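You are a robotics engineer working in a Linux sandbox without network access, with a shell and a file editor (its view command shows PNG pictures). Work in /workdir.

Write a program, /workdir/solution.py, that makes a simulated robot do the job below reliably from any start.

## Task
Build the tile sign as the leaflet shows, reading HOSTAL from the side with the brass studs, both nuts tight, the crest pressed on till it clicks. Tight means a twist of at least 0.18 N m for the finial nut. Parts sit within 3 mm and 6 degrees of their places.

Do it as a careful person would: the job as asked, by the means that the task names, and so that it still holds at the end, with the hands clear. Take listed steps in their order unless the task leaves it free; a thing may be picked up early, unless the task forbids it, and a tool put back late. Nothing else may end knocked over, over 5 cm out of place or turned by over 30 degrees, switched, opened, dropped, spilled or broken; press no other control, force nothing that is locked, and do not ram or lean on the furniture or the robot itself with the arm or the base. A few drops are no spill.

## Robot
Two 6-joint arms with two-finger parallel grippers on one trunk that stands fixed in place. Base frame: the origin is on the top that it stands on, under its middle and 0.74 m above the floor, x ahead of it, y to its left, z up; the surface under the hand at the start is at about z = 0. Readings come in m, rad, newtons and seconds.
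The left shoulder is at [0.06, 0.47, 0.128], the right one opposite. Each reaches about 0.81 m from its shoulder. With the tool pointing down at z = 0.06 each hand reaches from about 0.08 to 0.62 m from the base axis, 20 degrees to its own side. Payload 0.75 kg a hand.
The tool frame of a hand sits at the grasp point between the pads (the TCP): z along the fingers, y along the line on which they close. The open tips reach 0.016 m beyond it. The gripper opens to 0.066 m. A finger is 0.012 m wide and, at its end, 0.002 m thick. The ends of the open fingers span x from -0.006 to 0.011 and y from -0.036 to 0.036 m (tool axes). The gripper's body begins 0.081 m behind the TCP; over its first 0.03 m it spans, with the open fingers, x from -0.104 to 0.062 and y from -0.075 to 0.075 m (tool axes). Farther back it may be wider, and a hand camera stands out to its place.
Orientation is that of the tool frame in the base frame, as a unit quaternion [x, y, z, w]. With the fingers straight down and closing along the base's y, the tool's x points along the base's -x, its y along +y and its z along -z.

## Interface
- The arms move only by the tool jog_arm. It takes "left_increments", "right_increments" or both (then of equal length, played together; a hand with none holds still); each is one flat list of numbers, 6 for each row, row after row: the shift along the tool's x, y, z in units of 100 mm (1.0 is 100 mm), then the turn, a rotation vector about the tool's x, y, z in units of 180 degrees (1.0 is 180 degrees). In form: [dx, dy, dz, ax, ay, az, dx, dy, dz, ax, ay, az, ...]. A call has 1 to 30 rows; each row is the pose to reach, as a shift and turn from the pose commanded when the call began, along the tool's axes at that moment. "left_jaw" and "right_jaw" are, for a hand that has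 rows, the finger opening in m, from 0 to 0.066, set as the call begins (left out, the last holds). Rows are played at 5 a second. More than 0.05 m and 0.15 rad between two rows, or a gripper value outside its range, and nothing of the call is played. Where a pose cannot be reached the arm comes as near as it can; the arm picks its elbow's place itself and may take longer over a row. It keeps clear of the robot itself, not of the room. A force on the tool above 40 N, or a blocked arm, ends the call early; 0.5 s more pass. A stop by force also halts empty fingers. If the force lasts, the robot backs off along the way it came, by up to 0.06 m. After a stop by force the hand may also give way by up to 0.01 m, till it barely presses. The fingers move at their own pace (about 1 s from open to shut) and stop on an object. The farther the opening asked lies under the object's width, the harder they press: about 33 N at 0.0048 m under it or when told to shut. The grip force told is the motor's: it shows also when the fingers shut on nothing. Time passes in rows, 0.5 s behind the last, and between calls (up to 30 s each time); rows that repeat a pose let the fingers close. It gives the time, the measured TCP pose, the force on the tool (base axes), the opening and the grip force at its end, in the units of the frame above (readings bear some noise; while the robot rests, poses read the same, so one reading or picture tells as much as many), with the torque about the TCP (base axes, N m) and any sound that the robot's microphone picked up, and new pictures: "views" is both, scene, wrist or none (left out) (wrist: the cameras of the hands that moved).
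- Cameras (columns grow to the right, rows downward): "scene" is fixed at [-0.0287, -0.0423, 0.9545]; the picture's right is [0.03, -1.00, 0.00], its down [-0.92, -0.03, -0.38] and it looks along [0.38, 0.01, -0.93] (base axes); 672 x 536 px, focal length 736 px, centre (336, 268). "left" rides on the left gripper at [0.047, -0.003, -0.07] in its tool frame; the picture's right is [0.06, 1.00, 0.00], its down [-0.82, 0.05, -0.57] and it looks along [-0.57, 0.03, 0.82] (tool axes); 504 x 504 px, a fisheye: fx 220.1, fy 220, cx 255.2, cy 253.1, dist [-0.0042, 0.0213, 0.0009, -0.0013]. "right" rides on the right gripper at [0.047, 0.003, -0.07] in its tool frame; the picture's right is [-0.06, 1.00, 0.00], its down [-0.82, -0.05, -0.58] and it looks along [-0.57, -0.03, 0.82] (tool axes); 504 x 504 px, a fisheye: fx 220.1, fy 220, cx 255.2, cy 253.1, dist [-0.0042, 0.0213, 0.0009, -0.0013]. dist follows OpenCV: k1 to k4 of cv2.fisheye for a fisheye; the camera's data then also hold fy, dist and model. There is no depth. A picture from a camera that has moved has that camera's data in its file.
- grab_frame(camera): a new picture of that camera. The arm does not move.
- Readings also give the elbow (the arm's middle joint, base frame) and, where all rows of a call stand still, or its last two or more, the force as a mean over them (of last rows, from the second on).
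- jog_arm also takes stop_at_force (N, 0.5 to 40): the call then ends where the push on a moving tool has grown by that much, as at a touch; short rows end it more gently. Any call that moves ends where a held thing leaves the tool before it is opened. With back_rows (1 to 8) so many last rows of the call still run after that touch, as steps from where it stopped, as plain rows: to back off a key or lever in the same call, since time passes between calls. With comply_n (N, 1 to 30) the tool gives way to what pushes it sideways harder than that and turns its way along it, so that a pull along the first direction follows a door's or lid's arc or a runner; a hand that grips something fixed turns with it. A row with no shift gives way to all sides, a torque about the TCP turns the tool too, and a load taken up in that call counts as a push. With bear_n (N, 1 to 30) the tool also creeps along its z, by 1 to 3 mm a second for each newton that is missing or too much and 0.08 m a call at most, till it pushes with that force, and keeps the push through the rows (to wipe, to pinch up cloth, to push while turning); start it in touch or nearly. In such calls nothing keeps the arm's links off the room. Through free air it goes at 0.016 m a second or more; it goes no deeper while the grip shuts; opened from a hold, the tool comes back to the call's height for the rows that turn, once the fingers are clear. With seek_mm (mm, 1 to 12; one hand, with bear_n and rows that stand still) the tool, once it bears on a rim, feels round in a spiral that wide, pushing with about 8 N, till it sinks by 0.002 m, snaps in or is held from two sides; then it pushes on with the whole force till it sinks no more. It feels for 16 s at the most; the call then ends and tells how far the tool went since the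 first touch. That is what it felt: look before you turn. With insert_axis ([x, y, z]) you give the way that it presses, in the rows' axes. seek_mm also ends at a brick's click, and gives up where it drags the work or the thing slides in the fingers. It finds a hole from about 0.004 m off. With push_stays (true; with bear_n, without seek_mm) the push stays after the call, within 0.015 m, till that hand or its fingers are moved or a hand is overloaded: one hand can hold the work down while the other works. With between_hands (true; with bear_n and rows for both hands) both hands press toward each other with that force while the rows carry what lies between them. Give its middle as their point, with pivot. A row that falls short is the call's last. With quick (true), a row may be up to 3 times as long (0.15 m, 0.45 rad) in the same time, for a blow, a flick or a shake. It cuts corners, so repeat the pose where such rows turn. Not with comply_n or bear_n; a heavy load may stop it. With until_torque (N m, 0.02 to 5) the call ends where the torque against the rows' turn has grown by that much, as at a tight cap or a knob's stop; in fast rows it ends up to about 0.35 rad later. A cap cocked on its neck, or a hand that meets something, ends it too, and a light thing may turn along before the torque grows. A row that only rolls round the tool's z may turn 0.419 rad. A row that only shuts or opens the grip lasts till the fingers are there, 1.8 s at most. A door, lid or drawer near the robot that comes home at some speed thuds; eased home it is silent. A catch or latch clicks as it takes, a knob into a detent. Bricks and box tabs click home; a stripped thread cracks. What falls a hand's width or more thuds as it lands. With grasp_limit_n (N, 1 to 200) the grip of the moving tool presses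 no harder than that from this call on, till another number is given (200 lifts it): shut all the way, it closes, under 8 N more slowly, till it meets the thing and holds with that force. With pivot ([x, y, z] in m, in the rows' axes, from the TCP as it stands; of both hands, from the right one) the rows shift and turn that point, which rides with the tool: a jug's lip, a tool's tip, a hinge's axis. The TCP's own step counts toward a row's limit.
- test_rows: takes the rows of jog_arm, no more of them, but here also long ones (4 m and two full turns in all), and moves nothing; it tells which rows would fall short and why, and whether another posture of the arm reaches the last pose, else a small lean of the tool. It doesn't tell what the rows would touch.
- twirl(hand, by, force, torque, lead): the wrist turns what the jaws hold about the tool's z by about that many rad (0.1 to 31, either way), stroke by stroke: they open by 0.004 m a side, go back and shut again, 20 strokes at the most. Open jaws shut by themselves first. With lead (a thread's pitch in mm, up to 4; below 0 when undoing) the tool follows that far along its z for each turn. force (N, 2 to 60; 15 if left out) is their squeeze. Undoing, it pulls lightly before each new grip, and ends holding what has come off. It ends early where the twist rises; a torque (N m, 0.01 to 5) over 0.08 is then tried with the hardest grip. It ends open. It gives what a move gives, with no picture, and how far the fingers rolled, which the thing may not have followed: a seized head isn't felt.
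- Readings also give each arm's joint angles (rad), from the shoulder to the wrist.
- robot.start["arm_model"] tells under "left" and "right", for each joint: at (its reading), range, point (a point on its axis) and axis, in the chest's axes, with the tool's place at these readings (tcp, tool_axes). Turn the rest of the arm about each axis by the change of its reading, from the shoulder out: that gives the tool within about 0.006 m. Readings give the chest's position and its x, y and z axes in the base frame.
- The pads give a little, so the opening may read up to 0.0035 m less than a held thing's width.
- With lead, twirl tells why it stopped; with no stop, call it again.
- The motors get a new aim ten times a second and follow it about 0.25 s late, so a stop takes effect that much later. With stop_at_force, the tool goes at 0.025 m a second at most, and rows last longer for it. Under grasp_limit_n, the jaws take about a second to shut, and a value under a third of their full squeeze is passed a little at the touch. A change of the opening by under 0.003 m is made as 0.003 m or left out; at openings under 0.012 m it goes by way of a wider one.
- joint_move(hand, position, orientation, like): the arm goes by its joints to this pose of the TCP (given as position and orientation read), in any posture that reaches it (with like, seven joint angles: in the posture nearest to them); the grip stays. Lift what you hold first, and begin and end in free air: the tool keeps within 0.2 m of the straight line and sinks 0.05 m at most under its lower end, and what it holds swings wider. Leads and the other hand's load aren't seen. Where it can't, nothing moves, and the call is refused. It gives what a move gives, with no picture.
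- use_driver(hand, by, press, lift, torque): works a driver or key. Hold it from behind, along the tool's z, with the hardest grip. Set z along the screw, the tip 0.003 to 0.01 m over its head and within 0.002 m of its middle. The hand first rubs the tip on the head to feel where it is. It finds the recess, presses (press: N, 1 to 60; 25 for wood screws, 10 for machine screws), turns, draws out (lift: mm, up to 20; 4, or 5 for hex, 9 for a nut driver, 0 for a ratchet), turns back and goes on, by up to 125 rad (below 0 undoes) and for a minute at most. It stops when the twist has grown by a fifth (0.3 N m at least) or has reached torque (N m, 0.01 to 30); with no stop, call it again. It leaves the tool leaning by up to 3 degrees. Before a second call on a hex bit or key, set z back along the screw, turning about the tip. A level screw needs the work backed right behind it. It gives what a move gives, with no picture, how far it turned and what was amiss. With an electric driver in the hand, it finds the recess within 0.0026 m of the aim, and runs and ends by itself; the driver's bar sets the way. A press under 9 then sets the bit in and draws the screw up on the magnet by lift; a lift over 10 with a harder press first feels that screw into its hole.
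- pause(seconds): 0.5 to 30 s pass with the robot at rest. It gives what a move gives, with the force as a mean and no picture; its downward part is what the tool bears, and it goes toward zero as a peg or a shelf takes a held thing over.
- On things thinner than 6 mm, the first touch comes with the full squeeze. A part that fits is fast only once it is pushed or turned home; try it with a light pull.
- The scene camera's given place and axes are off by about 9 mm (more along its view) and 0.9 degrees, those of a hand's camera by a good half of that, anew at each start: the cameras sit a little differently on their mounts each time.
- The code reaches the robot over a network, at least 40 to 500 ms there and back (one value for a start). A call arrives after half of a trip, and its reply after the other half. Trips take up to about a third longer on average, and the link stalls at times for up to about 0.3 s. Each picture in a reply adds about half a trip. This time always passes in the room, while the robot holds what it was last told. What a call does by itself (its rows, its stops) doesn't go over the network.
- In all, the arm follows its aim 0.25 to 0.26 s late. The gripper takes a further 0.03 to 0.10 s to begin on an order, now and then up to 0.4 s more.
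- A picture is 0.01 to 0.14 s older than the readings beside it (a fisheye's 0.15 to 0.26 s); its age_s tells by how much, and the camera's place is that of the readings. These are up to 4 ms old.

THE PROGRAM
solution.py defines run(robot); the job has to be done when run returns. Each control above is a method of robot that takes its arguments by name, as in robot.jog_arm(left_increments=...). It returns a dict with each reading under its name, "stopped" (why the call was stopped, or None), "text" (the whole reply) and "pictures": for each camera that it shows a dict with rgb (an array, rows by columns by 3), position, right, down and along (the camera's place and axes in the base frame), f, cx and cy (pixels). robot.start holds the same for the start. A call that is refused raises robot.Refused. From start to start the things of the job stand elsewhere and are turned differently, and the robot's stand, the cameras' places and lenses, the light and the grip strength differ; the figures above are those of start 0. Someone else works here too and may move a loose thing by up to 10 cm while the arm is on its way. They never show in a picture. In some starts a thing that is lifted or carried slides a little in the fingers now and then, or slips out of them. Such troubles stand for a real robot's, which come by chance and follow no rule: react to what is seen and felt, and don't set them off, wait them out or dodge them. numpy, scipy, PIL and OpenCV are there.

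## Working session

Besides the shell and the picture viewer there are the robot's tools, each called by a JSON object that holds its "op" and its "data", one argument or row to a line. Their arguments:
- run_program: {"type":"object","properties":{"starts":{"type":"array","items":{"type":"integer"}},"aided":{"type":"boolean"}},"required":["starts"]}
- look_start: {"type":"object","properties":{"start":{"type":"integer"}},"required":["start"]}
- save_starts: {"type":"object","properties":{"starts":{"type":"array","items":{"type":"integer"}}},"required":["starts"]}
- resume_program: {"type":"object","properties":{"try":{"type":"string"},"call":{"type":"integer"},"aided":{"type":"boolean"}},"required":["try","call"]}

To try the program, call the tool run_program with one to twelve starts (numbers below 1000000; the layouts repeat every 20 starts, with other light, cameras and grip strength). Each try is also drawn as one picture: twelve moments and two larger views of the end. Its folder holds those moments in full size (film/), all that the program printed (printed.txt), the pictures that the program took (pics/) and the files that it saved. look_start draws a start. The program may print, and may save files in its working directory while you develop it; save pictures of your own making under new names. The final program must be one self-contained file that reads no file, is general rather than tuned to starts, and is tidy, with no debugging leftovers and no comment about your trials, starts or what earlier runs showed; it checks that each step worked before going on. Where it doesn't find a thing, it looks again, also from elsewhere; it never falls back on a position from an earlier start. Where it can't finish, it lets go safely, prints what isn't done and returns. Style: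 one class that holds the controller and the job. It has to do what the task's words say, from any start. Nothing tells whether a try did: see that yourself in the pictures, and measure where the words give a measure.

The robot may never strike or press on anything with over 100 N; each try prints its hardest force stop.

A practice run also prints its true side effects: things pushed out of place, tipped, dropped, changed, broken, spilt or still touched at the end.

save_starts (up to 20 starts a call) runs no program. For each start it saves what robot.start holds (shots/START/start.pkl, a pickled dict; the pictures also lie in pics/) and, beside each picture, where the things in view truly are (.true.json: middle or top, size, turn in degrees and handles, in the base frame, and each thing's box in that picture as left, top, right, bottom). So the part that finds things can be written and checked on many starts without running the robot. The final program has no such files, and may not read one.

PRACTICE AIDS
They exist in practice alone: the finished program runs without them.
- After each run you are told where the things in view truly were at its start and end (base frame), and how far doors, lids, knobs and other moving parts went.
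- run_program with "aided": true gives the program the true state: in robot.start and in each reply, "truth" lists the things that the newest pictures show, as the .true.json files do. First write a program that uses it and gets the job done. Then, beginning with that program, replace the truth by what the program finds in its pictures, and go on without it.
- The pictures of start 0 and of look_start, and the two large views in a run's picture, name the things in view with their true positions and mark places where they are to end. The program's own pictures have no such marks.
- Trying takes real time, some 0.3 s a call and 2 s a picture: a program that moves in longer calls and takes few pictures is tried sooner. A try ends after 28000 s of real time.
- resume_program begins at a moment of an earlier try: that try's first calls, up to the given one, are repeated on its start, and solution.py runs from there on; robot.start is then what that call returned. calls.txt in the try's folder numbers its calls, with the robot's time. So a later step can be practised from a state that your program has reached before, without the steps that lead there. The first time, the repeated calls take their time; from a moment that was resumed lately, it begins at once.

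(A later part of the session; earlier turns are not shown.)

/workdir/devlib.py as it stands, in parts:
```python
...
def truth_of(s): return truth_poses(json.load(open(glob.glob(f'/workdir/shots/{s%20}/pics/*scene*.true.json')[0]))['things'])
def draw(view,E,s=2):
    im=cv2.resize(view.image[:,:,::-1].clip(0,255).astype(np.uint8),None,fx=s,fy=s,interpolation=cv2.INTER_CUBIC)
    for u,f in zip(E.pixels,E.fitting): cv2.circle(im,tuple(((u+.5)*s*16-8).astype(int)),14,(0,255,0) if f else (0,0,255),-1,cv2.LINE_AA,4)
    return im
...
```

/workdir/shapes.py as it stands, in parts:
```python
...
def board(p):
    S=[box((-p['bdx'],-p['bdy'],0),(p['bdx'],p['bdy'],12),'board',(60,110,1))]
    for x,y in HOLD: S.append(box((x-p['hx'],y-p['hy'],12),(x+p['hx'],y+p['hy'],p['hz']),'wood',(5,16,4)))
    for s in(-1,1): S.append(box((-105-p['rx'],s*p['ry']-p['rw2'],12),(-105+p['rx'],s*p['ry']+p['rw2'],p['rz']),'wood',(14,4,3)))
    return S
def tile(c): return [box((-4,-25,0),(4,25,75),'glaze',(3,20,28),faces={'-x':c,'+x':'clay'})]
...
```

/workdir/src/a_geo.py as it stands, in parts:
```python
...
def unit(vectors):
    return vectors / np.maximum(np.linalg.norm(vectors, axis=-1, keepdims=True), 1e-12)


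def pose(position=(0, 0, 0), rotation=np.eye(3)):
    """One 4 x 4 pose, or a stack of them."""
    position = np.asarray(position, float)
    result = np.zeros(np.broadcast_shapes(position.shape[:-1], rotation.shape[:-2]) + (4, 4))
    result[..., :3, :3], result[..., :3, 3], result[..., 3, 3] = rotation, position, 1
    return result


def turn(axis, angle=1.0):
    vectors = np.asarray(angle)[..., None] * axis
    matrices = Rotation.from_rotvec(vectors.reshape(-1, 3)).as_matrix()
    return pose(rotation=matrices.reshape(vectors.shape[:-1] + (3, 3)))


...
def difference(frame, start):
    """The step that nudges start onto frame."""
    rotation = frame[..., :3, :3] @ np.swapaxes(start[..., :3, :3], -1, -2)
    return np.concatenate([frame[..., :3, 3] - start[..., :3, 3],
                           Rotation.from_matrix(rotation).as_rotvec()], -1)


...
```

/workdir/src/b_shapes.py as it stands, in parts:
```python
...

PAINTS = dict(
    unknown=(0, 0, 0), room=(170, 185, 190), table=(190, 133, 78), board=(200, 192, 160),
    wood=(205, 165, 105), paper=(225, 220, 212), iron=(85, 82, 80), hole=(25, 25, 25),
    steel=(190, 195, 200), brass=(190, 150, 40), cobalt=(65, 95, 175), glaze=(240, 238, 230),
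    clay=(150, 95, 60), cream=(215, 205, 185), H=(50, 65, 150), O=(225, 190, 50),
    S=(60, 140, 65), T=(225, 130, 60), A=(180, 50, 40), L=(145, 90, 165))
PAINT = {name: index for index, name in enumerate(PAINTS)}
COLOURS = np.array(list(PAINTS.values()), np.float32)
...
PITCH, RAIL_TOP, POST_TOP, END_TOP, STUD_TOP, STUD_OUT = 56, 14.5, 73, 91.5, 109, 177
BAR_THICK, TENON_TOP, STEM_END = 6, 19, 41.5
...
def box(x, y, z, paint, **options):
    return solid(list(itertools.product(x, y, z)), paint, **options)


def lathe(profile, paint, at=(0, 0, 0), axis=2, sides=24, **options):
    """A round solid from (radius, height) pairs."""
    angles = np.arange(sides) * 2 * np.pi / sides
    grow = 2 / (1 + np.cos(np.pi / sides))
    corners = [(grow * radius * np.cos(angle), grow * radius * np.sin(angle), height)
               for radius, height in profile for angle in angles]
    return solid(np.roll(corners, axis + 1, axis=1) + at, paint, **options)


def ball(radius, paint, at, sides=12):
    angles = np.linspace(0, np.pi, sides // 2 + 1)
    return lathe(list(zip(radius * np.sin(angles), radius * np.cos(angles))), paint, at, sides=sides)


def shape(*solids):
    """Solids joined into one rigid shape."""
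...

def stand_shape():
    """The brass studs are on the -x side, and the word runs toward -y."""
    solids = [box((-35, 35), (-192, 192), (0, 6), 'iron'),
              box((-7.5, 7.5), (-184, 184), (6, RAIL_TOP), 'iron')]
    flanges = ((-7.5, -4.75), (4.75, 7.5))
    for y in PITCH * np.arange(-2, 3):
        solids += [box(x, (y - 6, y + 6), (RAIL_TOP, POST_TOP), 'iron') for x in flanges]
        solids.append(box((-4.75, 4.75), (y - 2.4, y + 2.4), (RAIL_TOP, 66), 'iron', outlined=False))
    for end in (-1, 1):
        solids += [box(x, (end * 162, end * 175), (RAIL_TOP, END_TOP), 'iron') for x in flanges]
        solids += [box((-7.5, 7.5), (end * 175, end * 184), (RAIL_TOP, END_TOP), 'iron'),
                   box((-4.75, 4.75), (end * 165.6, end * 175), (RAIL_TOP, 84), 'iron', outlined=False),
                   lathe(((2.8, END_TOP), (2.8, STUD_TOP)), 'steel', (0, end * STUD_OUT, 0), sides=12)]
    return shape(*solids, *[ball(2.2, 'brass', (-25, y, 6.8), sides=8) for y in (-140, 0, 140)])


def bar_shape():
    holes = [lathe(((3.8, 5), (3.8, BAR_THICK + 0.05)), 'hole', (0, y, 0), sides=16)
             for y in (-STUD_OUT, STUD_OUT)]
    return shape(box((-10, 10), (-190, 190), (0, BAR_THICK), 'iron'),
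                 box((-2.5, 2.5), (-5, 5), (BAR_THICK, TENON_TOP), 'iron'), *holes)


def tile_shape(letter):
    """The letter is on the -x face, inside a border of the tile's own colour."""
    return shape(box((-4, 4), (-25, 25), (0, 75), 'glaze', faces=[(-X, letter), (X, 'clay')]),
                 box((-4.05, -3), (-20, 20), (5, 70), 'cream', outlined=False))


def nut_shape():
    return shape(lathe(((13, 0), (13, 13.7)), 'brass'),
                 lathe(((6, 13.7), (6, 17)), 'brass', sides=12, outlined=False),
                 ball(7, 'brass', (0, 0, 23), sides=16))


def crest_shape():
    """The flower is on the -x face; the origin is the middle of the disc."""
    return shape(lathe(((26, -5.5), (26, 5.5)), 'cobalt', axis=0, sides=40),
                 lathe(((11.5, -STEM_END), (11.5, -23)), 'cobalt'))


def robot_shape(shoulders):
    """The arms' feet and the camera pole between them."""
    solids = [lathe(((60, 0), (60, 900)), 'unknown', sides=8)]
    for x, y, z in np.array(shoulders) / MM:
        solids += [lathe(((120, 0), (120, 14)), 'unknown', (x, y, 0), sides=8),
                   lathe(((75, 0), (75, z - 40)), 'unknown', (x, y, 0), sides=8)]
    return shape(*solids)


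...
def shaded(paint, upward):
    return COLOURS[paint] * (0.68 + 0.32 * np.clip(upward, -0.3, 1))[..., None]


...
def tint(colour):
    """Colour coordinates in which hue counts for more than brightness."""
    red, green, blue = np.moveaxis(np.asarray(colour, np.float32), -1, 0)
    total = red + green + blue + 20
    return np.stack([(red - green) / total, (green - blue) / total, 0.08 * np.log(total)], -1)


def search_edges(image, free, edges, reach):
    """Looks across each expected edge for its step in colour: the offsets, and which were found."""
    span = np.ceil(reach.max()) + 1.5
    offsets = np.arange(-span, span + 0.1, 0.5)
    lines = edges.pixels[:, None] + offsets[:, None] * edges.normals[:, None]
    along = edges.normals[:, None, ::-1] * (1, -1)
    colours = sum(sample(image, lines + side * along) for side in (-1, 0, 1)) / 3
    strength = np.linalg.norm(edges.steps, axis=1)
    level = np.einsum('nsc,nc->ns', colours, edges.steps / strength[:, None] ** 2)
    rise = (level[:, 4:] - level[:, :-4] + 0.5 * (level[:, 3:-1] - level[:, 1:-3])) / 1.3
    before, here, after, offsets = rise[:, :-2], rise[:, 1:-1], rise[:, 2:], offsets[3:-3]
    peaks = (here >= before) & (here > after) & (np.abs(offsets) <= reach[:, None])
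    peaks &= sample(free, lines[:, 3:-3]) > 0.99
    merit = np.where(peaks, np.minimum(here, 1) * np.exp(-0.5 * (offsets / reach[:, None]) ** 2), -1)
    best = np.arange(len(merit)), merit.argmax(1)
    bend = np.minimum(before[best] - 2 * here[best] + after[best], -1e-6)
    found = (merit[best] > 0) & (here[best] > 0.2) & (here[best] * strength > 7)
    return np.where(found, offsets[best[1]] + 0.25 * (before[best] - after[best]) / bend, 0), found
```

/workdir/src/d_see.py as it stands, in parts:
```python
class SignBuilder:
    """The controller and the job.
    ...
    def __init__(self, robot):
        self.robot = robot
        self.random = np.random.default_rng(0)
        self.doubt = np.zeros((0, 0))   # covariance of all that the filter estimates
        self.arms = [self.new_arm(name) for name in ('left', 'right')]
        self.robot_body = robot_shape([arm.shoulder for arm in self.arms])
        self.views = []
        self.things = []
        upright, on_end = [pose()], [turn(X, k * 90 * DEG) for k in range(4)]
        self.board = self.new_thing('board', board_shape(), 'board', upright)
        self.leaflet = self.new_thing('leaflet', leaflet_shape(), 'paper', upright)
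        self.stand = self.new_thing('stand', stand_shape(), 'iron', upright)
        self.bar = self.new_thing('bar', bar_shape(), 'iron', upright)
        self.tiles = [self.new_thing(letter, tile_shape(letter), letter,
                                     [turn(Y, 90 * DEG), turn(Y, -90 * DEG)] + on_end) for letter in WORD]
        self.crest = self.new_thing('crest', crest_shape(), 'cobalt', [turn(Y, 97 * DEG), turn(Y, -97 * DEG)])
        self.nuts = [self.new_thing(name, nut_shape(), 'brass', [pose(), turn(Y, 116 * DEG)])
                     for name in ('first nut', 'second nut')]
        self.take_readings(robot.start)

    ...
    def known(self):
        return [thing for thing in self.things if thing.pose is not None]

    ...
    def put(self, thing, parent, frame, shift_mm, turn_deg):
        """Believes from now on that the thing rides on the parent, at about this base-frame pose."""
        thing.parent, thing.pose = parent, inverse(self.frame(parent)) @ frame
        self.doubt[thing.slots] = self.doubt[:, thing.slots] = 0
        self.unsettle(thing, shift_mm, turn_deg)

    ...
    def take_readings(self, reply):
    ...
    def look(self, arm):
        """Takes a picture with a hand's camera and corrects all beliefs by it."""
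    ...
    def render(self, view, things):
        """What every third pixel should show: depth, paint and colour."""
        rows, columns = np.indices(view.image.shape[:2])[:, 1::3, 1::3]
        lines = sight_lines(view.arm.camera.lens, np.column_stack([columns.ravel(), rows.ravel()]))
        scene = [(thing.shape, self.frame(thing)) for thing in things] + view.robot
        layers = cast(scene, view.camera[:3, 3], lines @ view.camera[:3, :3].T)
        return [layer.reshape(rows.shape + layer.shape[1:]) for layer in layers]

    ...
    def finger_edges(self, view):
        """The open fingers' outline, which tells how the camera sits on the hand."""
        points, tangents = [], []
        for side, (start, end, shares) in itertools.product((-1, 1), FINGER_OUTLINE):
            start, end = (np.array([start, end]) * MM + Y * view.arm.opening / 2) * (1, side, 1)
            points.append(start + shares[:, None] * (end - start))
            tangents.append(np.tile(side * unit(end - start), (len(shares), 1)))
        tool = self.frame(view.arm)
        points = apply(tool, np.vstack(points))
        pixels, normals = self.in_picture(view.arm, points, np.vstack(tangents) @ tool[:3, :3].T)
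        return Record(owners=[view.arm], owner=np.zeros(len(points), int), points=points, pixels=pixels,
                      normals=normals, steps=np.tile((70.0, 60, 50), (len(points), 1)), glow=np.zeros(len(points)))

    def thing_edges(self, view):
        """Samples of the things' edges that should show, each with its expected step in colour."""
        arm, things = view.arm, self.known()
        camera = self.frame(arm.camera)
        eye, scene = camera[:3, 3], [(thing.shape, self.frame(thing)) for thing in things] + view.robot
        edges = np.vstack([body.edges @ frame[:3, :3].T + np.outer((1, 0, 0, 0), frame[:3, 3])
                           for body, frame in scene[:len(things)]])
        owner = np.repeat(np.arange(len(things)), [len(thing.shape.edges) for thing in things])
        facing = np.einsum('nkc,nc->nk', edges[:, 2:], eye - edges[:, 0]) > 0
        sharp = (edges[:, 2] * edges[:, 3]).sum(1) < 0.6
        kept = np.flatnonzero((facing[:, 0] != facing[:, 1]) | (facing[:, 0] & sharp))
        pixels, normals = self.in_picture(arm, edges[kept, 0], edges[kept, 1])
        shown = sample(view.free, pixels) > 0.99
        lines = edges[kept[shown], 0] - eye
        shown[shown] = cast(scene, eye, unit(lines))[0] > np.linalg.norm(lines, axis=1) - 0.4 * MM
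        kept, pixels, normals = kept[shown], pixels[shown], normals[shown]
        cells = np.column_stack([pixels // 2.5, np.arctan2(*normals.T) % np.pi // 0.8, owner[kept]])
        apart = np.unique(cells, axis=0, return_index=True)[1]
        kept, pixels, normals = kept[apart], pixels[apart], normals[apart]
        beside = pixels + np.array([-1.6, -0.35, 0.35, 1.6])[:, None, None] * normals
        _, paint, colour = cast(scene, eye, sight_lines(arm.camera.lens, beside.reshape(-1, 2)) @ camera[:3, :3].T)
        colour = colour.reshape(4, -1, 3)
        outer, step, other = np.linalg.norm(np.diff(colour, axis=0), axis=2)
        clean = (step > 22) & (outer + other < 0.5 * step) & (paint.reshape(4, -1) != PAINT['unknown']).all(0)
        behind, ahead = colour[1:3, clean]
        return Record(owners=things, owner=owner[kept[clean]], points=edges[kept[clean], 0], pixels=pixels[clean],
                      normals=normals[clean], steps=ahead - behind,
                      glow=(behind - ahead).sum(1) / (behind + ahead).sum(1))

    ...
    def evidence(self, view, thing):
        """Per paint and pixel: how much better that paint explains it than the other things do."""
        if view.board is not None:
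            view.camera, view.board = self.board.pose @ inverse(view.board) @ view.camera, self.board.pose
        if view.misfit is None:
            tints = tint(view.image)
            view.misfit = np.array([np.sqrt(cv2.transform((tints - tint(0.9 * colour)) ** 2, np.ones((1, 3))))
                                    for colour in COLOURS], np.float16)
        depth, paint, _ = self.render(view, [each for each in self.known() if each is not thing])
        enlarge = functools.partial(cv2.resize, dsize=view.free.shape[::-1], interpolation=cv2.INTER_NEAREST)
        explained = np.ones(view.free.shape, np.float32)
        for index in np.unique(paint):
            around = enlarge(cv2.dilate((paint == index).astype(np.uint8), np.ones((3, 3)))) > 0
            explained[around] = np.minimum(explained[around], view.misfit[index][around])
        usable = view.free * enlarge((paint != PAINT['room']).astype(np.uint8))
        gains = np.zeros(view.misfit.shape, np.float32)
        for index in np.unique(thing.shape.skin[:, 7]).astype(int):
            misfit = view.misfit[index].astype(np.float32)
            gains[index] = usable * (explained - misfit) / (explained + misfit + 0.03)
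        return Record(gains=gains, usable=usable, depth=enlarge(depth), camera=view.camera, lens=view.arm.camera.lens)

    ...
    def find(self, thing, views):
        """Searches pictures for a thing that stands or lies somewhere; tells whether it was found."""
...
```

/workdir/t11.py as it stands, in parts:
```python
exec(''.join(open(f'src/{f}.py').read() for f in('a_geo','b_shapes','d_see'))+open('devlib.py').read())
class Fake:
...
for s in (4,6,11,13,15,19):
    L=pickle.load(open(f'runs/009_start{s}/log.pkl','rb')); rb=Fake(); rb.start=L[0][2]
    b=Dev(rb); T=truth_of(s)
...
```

View /workdir/v/a.jpg

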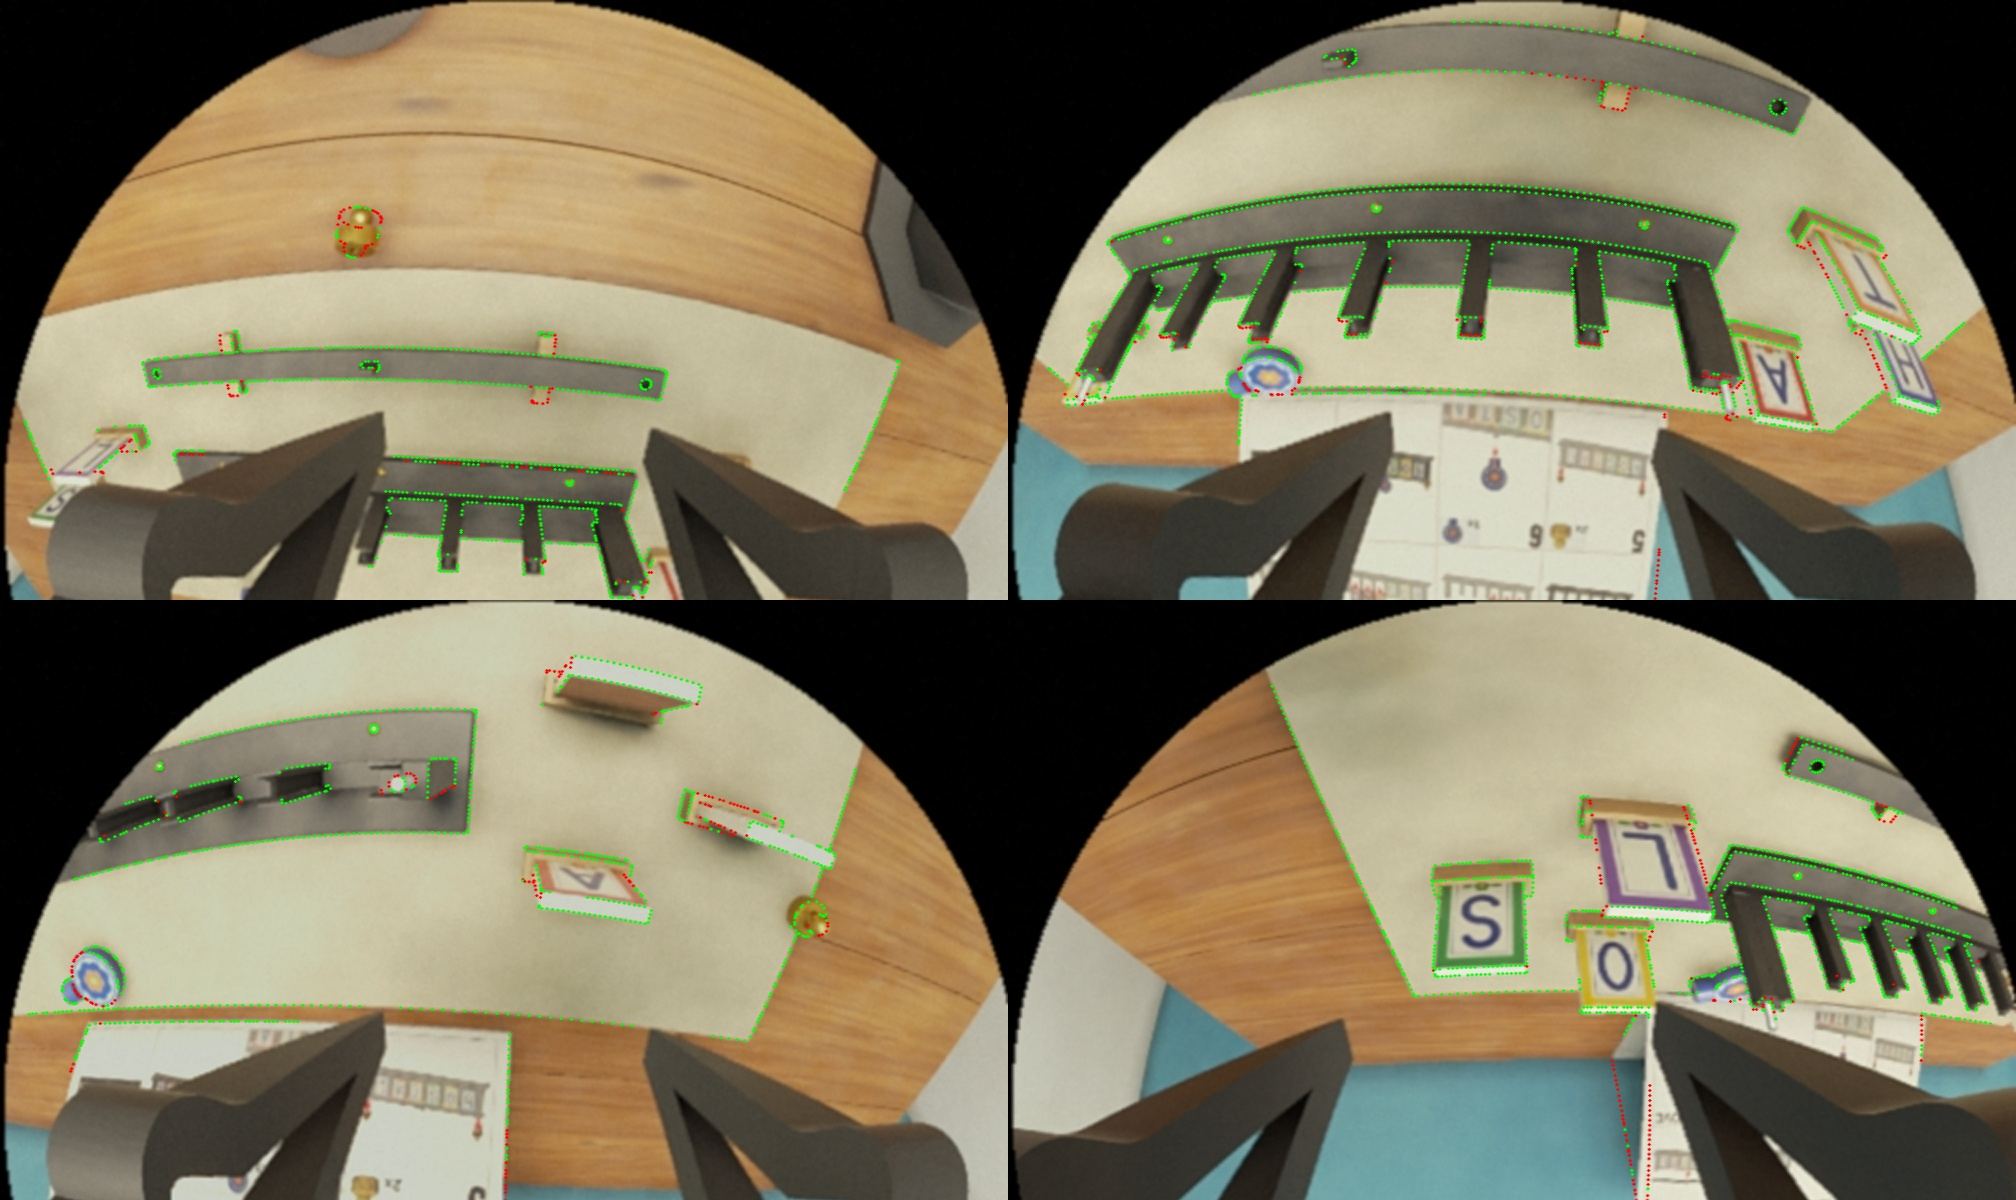

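```bash
cd /workdir && python -c "
import pickle,numpy as np,cv2
L=pickle.load(open('runs/004_start14/log.pkl','rb')); M=pickle.load(open('runs/003_start0/log.pkl','rb'))
def c(L,i,x,y,w=125): return cv2.resize(L[i][3]['pictures'][L[i][0]]['rgb'][y:y+w,x:x+w,::-1],(500,500),interpolation=cv2.INTER_CUBIC)
ims=[c(L,31,190,125),c(M,19,190,130),c(L,37,190,130),c(L,18,200,150),c(M,16,160,110,180),c(M,14,160,90,180)]
cv2.imwrite('v/a.jpg',np.vstack([np.hstack(ims[:3]),np.hstack(ims[3:])]))
"
```

```text
(no output)
```

View /workdir/v/a.jpg

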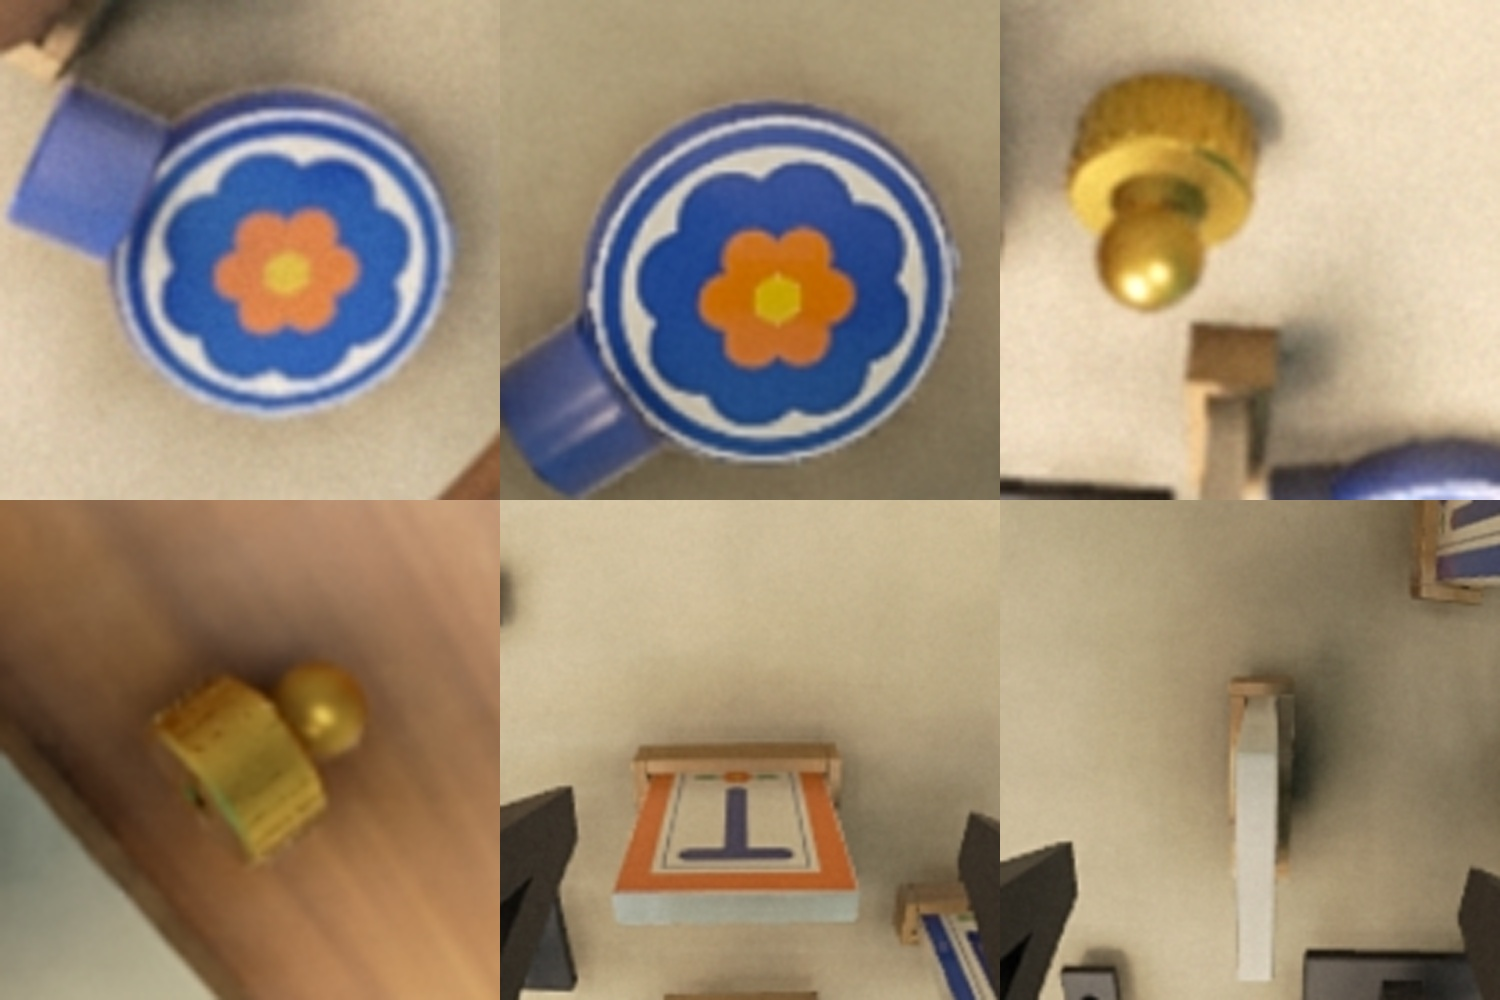

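```bash
cd /workdir && python - <<'EOF'
s=open('src/b_shapes.py').read()
a=s.index("PAINTS = dict("); b=s.index("PAINT = {")
s=s[:a]+'''PAINTS = dict(
    unknown=(0, 0, 0), room=(150, 180, 180), table=(182, 135, 86), board=(200, 192, 160),
    wood=(192, 158, 104), paper=(250, 248, 230), iron=(70, 66, 58), sheen=(105, 102, 93),
    hole=(35, 33, 28), steel=(205, 205, 195), brass=(180, 143, 42), cobalt=(75, 95, 170),
    glaze=(232, 228, 210), clay=(165, 120, 82), cream=(235, 222, 190), H=(75, 88, 160),
    O=(245, 212, 70), S=(85, 160, 75), T=(235, 138, 62), A=(205, 72, 55), L=(155, 105, 165))
'''+s[b:]
s=s.replace("(0.68 + 0.32 * np.clip(upward, -0.3, 1))","(0.78 + 0.22 * np.clip(upward, -0.5, 1))")
s=s.replace('''def lathe(profile''','''def iron(x, y, z, **options):
    return box(x, y, z, 'iron', faces=[(Z, 'sheen')], **options)


def lathe(profile''')
a=s.index("def stand_shape"); b=s.index("def robot_shape")
s=s[:a]+'''def stand_shape():
    """The brass studs are on the -x side, and the word runs toward -y."""
    solids = [iron((-35, 35), (-192, 192), (0, 6)), iron((-7.5, 7.5), (-184, 184), (6, RAIL_TOP))]
    flanges = ((-7.5, -4.75), (4.75, 7.5))
    for y in PITCH * np.arange(-2, 3):
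        solids += [iron(x, (y - 6, y + 6), (RAIL_TOP, POST_TOP)) for x in flanges]
        solids.append(iron((-4.75, 4.75), (y - 2.4, y + 2.4), (RAIL_TOP, 66), outlined=False))
    for end in (-1, 1):
        solids += [iron(x, (end * 162, end * 175), (RAIL_TOP, END_TOP)) for x in flanges]
        solids += [iron((-7.5, 7.5), (end * 175, end * 184), (RAIL_TOP, END_TOP)),
                   iron((-4.75, 4.75), (end * 165.6, end * 175), (RAIL_TOP, 84), outlined=False),
                   lathe(((2.8, END_TOP), (2.8, STUD_TOP)), 'steel', (0, end * STUD_OUT, 0), sides=12)]
    return shape(*solids, *[ball(2.2, 'brass', (-25, y, 6.8), sides=8) for y in (-140, 0, 140)])


def bar_shape():
    holes = [lathe(((3.8, 5), (3.8, BAR_THICK + 0.05)), 'hole', (0, y, 0), sides=16)
             for y in (-STUD_OUT, STUD_OUT)]
    return shape(iron((-10, 10), (-190, 190), (0, BAR_THICK)),
                 iron((-2.5, 2.5), (-5, 5), (BAR_THICK, TENON_TOP)), *holes)


def tile_shape(letter):
    """The letter is on the -x face, inside a border of the tile's own colour."""
    return shape(box((-4, 4), (-25, 25), (0, 75), 'glaze', faces=[(-X, letter), (X, 'clay')]),
                 box((-4.05, -3), (-19, 19), (6, 69), 'cream'))


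def nut_shape():
    return shape(lathe(((13, 0), (13, 13.7)), 'brass'),
                 lathe(((6, 13.7), (6, 17)), 'brass', sides=12, outlined=False),
                 ball(7, 'brass', (0, 0, 23), sides=16))


def crest_shape():
    """The flower is on the -x face; the origin is the middle of the disc."""
    rings = ((26.3, 'glaze'), (25.3, 'cobalt'), (22.6, 'glaze'), (19.5, 'cobalt'), (9.5, 'T'))
    return shape(lathe(((27.5, -5.5), (27.5, 5.5)), 'cobalt', axis=0, sides=40),
                 lathe(((11.5, -STEM_END), (11.5, -24.5)), 'cobalt'),
                 *[lathe(((radius, -5.53 - 0.03 * layer), (radius, -5)), paint, axis=0, sides=40, outlined=radius > 20)
                   for layer, (radius, paint) in enumerate(rings)])


'''+s[b:]
s=s.replace('''    strength = np.linalg.norm(edges.steps, axis=1)
    level = np.einsum('nsc,nc->ns', colours, edges.steps / strength[:, None] ** 2)
''','''    filters = unit(edges.steps - 0.75 * (edges.steps * edges.hues).sum(1, keepdims=True) * edges.hues)
    strength = (edges.steps * filters).sum(1)
    level = np.einsum('nsc,nc->ns', colours, filters / strength[:, None])
''').replace("here[best] * strength > 7","here[best] * strength > 6")
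s=s.replace('''    """Looks across each expected edge for its step in colour: the offsets, and which were found."""''','''    """Looks across each expected edge for its step in colour: the offsets, and which were found.

    The part of a step that a shadow could also make counts for less.
    """''')
open('src/b_shapes.py','w').write(s)
s=open('src/d_see.py').read()
s=s.replace("stand_shape(), 'iron'","stand_shape(), 'sheen'").replace("bar_shape(), 'iron'","bar_shape(), 'sheen'")
s=s.replace("normals=normals, steps=np.tile((70.0, 60, 50), (len(points), 1)), glow=np.zeros(len(points)))","normals=normals, steps=np.tile((70.0, 60, 50), (len(points), 1)), hues=np.zeros(3), glow=0)")
s=s.replace("normals=normals[clean], steps=ahead - behind,","normals=normals[clean], steps=ahead - behind, hues=unit(ahead + behind),")
s=s.replace('''            view.misfit = np.array([np.sqrt(cv2.transform((tints - tint(0.9 * colour)) ** 2, np.ones((1, 3))))
                                    for colour in COLOURS], np.float16)''','''            view.misfit = np.sqrt([np.minimum(*[cv2.transform((tints - tint(shade)) ** 2, np.ones((1, 3)))
                                                for shade in (0.9 * colour, 0.7 * colour + 45)])
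                                   for colour in COLOURS]).astype(np.float16)''')
s=s.replace("gains[index] = usable * (explained - misfit) / (explained + misfit + 0.03)","gains[index] = usable * np.maximum((explained - misfit) / (explained + misfit + 0.02), -0.25)")
open('src/d_see.py','w').write(s)
EOF
cat > t10.py <<'EOF'
exec(''.join(open(f'src/{f}.py').read() for f in('a_geo','b_shapes','d_see'))+open('devlib.py').read())
class Fake:
    def grab_frame(self,camera): return self.r
class Dev(SignBuilder):
    def judge(self,E): self.E=E; SignBuilder.judge(E)
for s in map(int,sys.argv[1:]):
    L=pickle.load(open(f'runs/009_start{s}/log.pkl','rb')); rb=Fake(); rb.start=L[0][2]
    b=Dev(rb); T=truth_of(s)
    def see(i):
        k,h,r=L[i]; rb.r=r; b.take_readings(r); return b.look(b.arms[h=='right'])
    see(1);see(2); b.find(b.board,b.views)
    if b.board.pose[0,0]<0: b.board.pose=b.board.pose@turn(Z,np.pi)
    b.put(b.board,None,b.board.pose,(30,30,.3),(.1,.1,5)); b.views=[]
    print(s,[(see(i),int(b.board.support*100))[1] for i in range(1,11)],difference(b.board.pose,T['board'])[:3])
    for th in b.things[1:]:
        ok=b.find(th,b.views); F=th.pose; m=th.merit
        if ok:
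            d=min((difference(F,T[n]) for n in T if n[-3:]==th.name[-3:]),key=lambda d:np.linalg.norm(d[:3]))
            print(th.name,round(m,2),(d[:3]*1000).round().astype(int),(d[3:]/DEG).round().astype(int),end='; ')
        else: print(th.name,'NO',round(m,2),end='; ')
    ims=[]
    for i in range(1,11):
        v=see(i); ims.append(draw(v,b.E)[:600])
    cv2.imwrite('v/a.jpg',np.vstack([np.hstack([ims[0],ims[3]]),np.hstack([ims[4],ims[9]])]))
    out=[]
    for th in (b.nuts[1],b.crest,b.tiles[0],b.tiles[1],b.tiles[3],b.bar):
        dup=Record(**vars(th)); b.find(dup,b.views); out.append((th.name,round(dup.merit,2)))
    print('\n  false:',out)
EOF
python t10.py 4 6 11 13 15 19 | sed 's/np.float64//g'
```

```text
4 [6, 14, 3, 3, 3, 2, 4, 3, 8, 7] [-0.074 -0.008  0.   ]
leaflet 0.43 [81 33  0] [   0    0 -153]; stand 0.3 [-1  9  0] [   0    0 -176]; bar 0.18 [  3  18 -10] [0 0 3]; H 0.15 [68 25 13] [ -32 -110  110]; O 0.18 [154 142  13] [  -7 -125  125]; S NO 0.11; T 0.18 [96 39 13] [-66  73 -72]; A 0.12 [-32  57  13] [ 29 112 112]; L NO 0.09; crest 0.15 [ 6 -2  0] [0 0 8]; first nut 0.27 [ 9 -5  1] [ 0  0 29]; second nut 0.33 [22  3 18] [ 95  83 -59]; 
  false: [('second nut', (0.05)), ('crest', (0.1)), ('H', (0.12)), ('O', (0.25)), ('T', (0.3)), ('bar', (0.06))]
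6 [78, 82, 83, 63, 73, 70, 74, 69, 74, 75] [0.005 0.003 0.   ]
leaflet 0.51 [191  34   0] [   0    0 -168]; stand 0.38 [6 2 0] [   0    0 -178]; bar 0.22 [  8  -1 -10] [0 0 0]; H 0.23 [ 166 -236    4] [-89 -55 -91]; O 0.3 [ 8  4 75] [180   0   0]; S 0.28 [8 3 0] [ 0  0 -1]; T 0.16 [ 235 -232   -8] [-88 -56 -90]; A 0.19 [ 4  3 75] [180   1   0]; L 0.18 [ 6  3 75] [180   8   0]; crest 0.25 [7 6 0] [0 0 7]; first nut 0.51 [-3  8 18] [ 29 113 -18]; second nut 0.42 [6 3 0] [ 0  0 80]; 
  false: [('second nut', (0.22)), ('crest', (-0.21)), ('H', (0.17)), ('O', (0.06)), ('T', (0.12)), ('bar', (0.02))]
11 [79, 78, 75, 64, 77, 69, 74, 65, 80, 65] [-0.     0.002  0.   ]
leaflet 0.32 [134 -20   0] [  0   0 167]; stand 0.42 [1 4 0] [   0    0 -179]; bar 0.37 [  3   8 -10] [   0    0 -179]; H 0.24 [-5  1  0] [ 0  0 -1]; O 0.29 [ 2  3 75] [180  -4   0]; S 0.23 [2 2 0] [0 0 1]; T 0.13 [-4  2 75] [180   3   0]; A 0.16 [-4  2  0] [ 0  0 -3]; L 0.16 [ 1  3 75] [180   3   0]; crest 0.32 [3 2 0] [0 0 3]; first nut 0.46 [-13  -4  18] [-41 110  26]; second nut 0.46 [0 1 0] [   0    0 -102]; 
  false: [('second nut', (0.08)), ('crest', (-0.22)), ('H', (-0.03)), ('O', (0.1)), ('T', (0.11)), ('bar', (0.15))]
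13 [73, 81, 77, 61, 75, 66, 77, 66, 65, 75] [ 0.004 -0.    -0.   ]
leaflet 0.47 [187  25   0] [   0    0 -169]; stand 0.29 [4 0 0] [0 0 1]; bar NO 0.11; H 0.22 [ 4  0 75] [180   2   0]; O 0.27 [ 4  0 75] [180  -3   0]; S 0.26 [4 0 0] [0 0 0]; T 0.13 [4 1 0] [0 0 2]; A 0.17 [ 5  0 75] [180  -5   0]; L 0.17 [ 3  1 75] [180   4   0]; crest 0.18 [4 1 0] [0 0 0]; first nut 0.44 [ 0 -7 18] [-47 108  30]; second nut 0.28 [28 -2  1] [   0    0 -147]; 
  false: [('second nut', (0.0)), ('crest', (-0.22)), ('H', (0.02)), ('O', (0.15)), ('T', (0.16)), ('bar', (0.07))]
15 [78, 78, 73, 53, 70, 63, 73, 56, 81, 69] [0.002 0.001 0.   ]
leaflet 0.5 [192  35   0] [   0    0 -165]; stand 0.43 [4 3 0] [  0   0 179]; bar 0.39 [  5  -8 -10] [0 0 0]; H 0.24 [2 0 0] [ 0  0 -3]; O 0.29 [ 2  1 75] [180  -6   0]; S 0.32 [1 0 0] [0 0 1]; T 0.17 [1 1 0] [0 0 0]; A 0.26 [ 2  1 75] [180  -4   0]; L 0.24 [ 1  1 75] [180   1   0]; crest 0.21 [ 3 -3 -9] [-7 13 -6]; first nut 0.52 [-7  3 18] [ 20 115 -12]; second nut 0.5 [1 0 0] [ 0  0 14]; 
  false: [('second nut', (0.11)), ('crest', (0.0)), ('H', (0.05)), ('O', (0.1)), ('T', (0.11)), ('bar', (0.16))]
19 [82, 82, 79, 72, 67, 82, 72, 71, 66, 76] [-0.001 -0.    -0.   ]
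leaflet 0.57 [189  17   0] [  0   0 178]; stand 0.42 [-2  1  0] [   0    0 -179]; bar 0.34 [  1   0 -10] [0 0 0]; H 0.25 [-3 -1  0] [ 0  0 -1]; O 0.29 [ 1  1 75] [180   0   0]; S 0.22 [ 2 -1  0] [0 0 0]; T 0.18 [-2 -1 75] [180   3   0]; A 0.2 [-1  1 75] [180  -5   0]; L 0.15 [ 0  0 75] [180   0   0]; crest 0.3 [0 1 0] [0 0 7]; first nut 0.53 [-12   1  18] [  6 116  -4]; second nut 0.52 [-2 -1  0] [ 0  0 64]; 
  false: [('second nut', (0.0)), ('crest', (-0.22)), ('H', (-0.04)), ('O', (0.0)), ('T', (0.08)), ('bar', (0.09))]
```

```bash
cd /workdir && cat > t12.py <<'EOF'
exec(''.join(open(f'src/{f}.py').read() for f in('a_geo','b_shapes','d_see'))+open('devlib.py').read())
class Fake:
    def grab_frame(self,camera): return self.r
s=4
L=pickle.load(open(f'runs/009_start{s}/log.pkl','rb')); rb=Fake(); rb.start=L[0][2]
b=SignBuilder(rb); T=truth_of(s)
def see(i):
    k,h,r=L[i]; rb.r=r; b.take_readings(r); return b.look(b.arms[h=='right'])
see(1);see(2); 
for k in range(4): b.board.pose=None; b.find(b.board,b.views); print(b.board.merit,difference(b.board.pose,T['board']))
G=[]
for v in b.views:
    g=b.evidence(v,b.board).gains[PAINT['board']]; G.append(np.dstack([(-g).clip(0,1),g.clip(0,1),g.clip(0,1)])*255)
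    G+= [v.image[:,:,::-1],cv2.resize(b.render(v,b.known())[2][:,:,::-1].astype(np.float32),(504,504),interpolation=0)]
cv2.imwrite('v/b.jpg',np.vstack([np.hstack([g[:330] for g in G[:3]]),np.hstack([g[:330] for g in G[3:]])]).astype(np.uint8))
EOF
python t12.py
```

```text
0.27821988026487904 [-0.09   0.003  0.    -0.    -0.    -2.801]
0.3200799167792285 [-0.04  -0.007  0.     0.     0.     0.141]
0.34417303727358745 [-0.007  0.023  0.    -0.    -0.    -3.076]
0.3890707686508121 [-0.011  0.022  0.     0.     0.     3.137]
```

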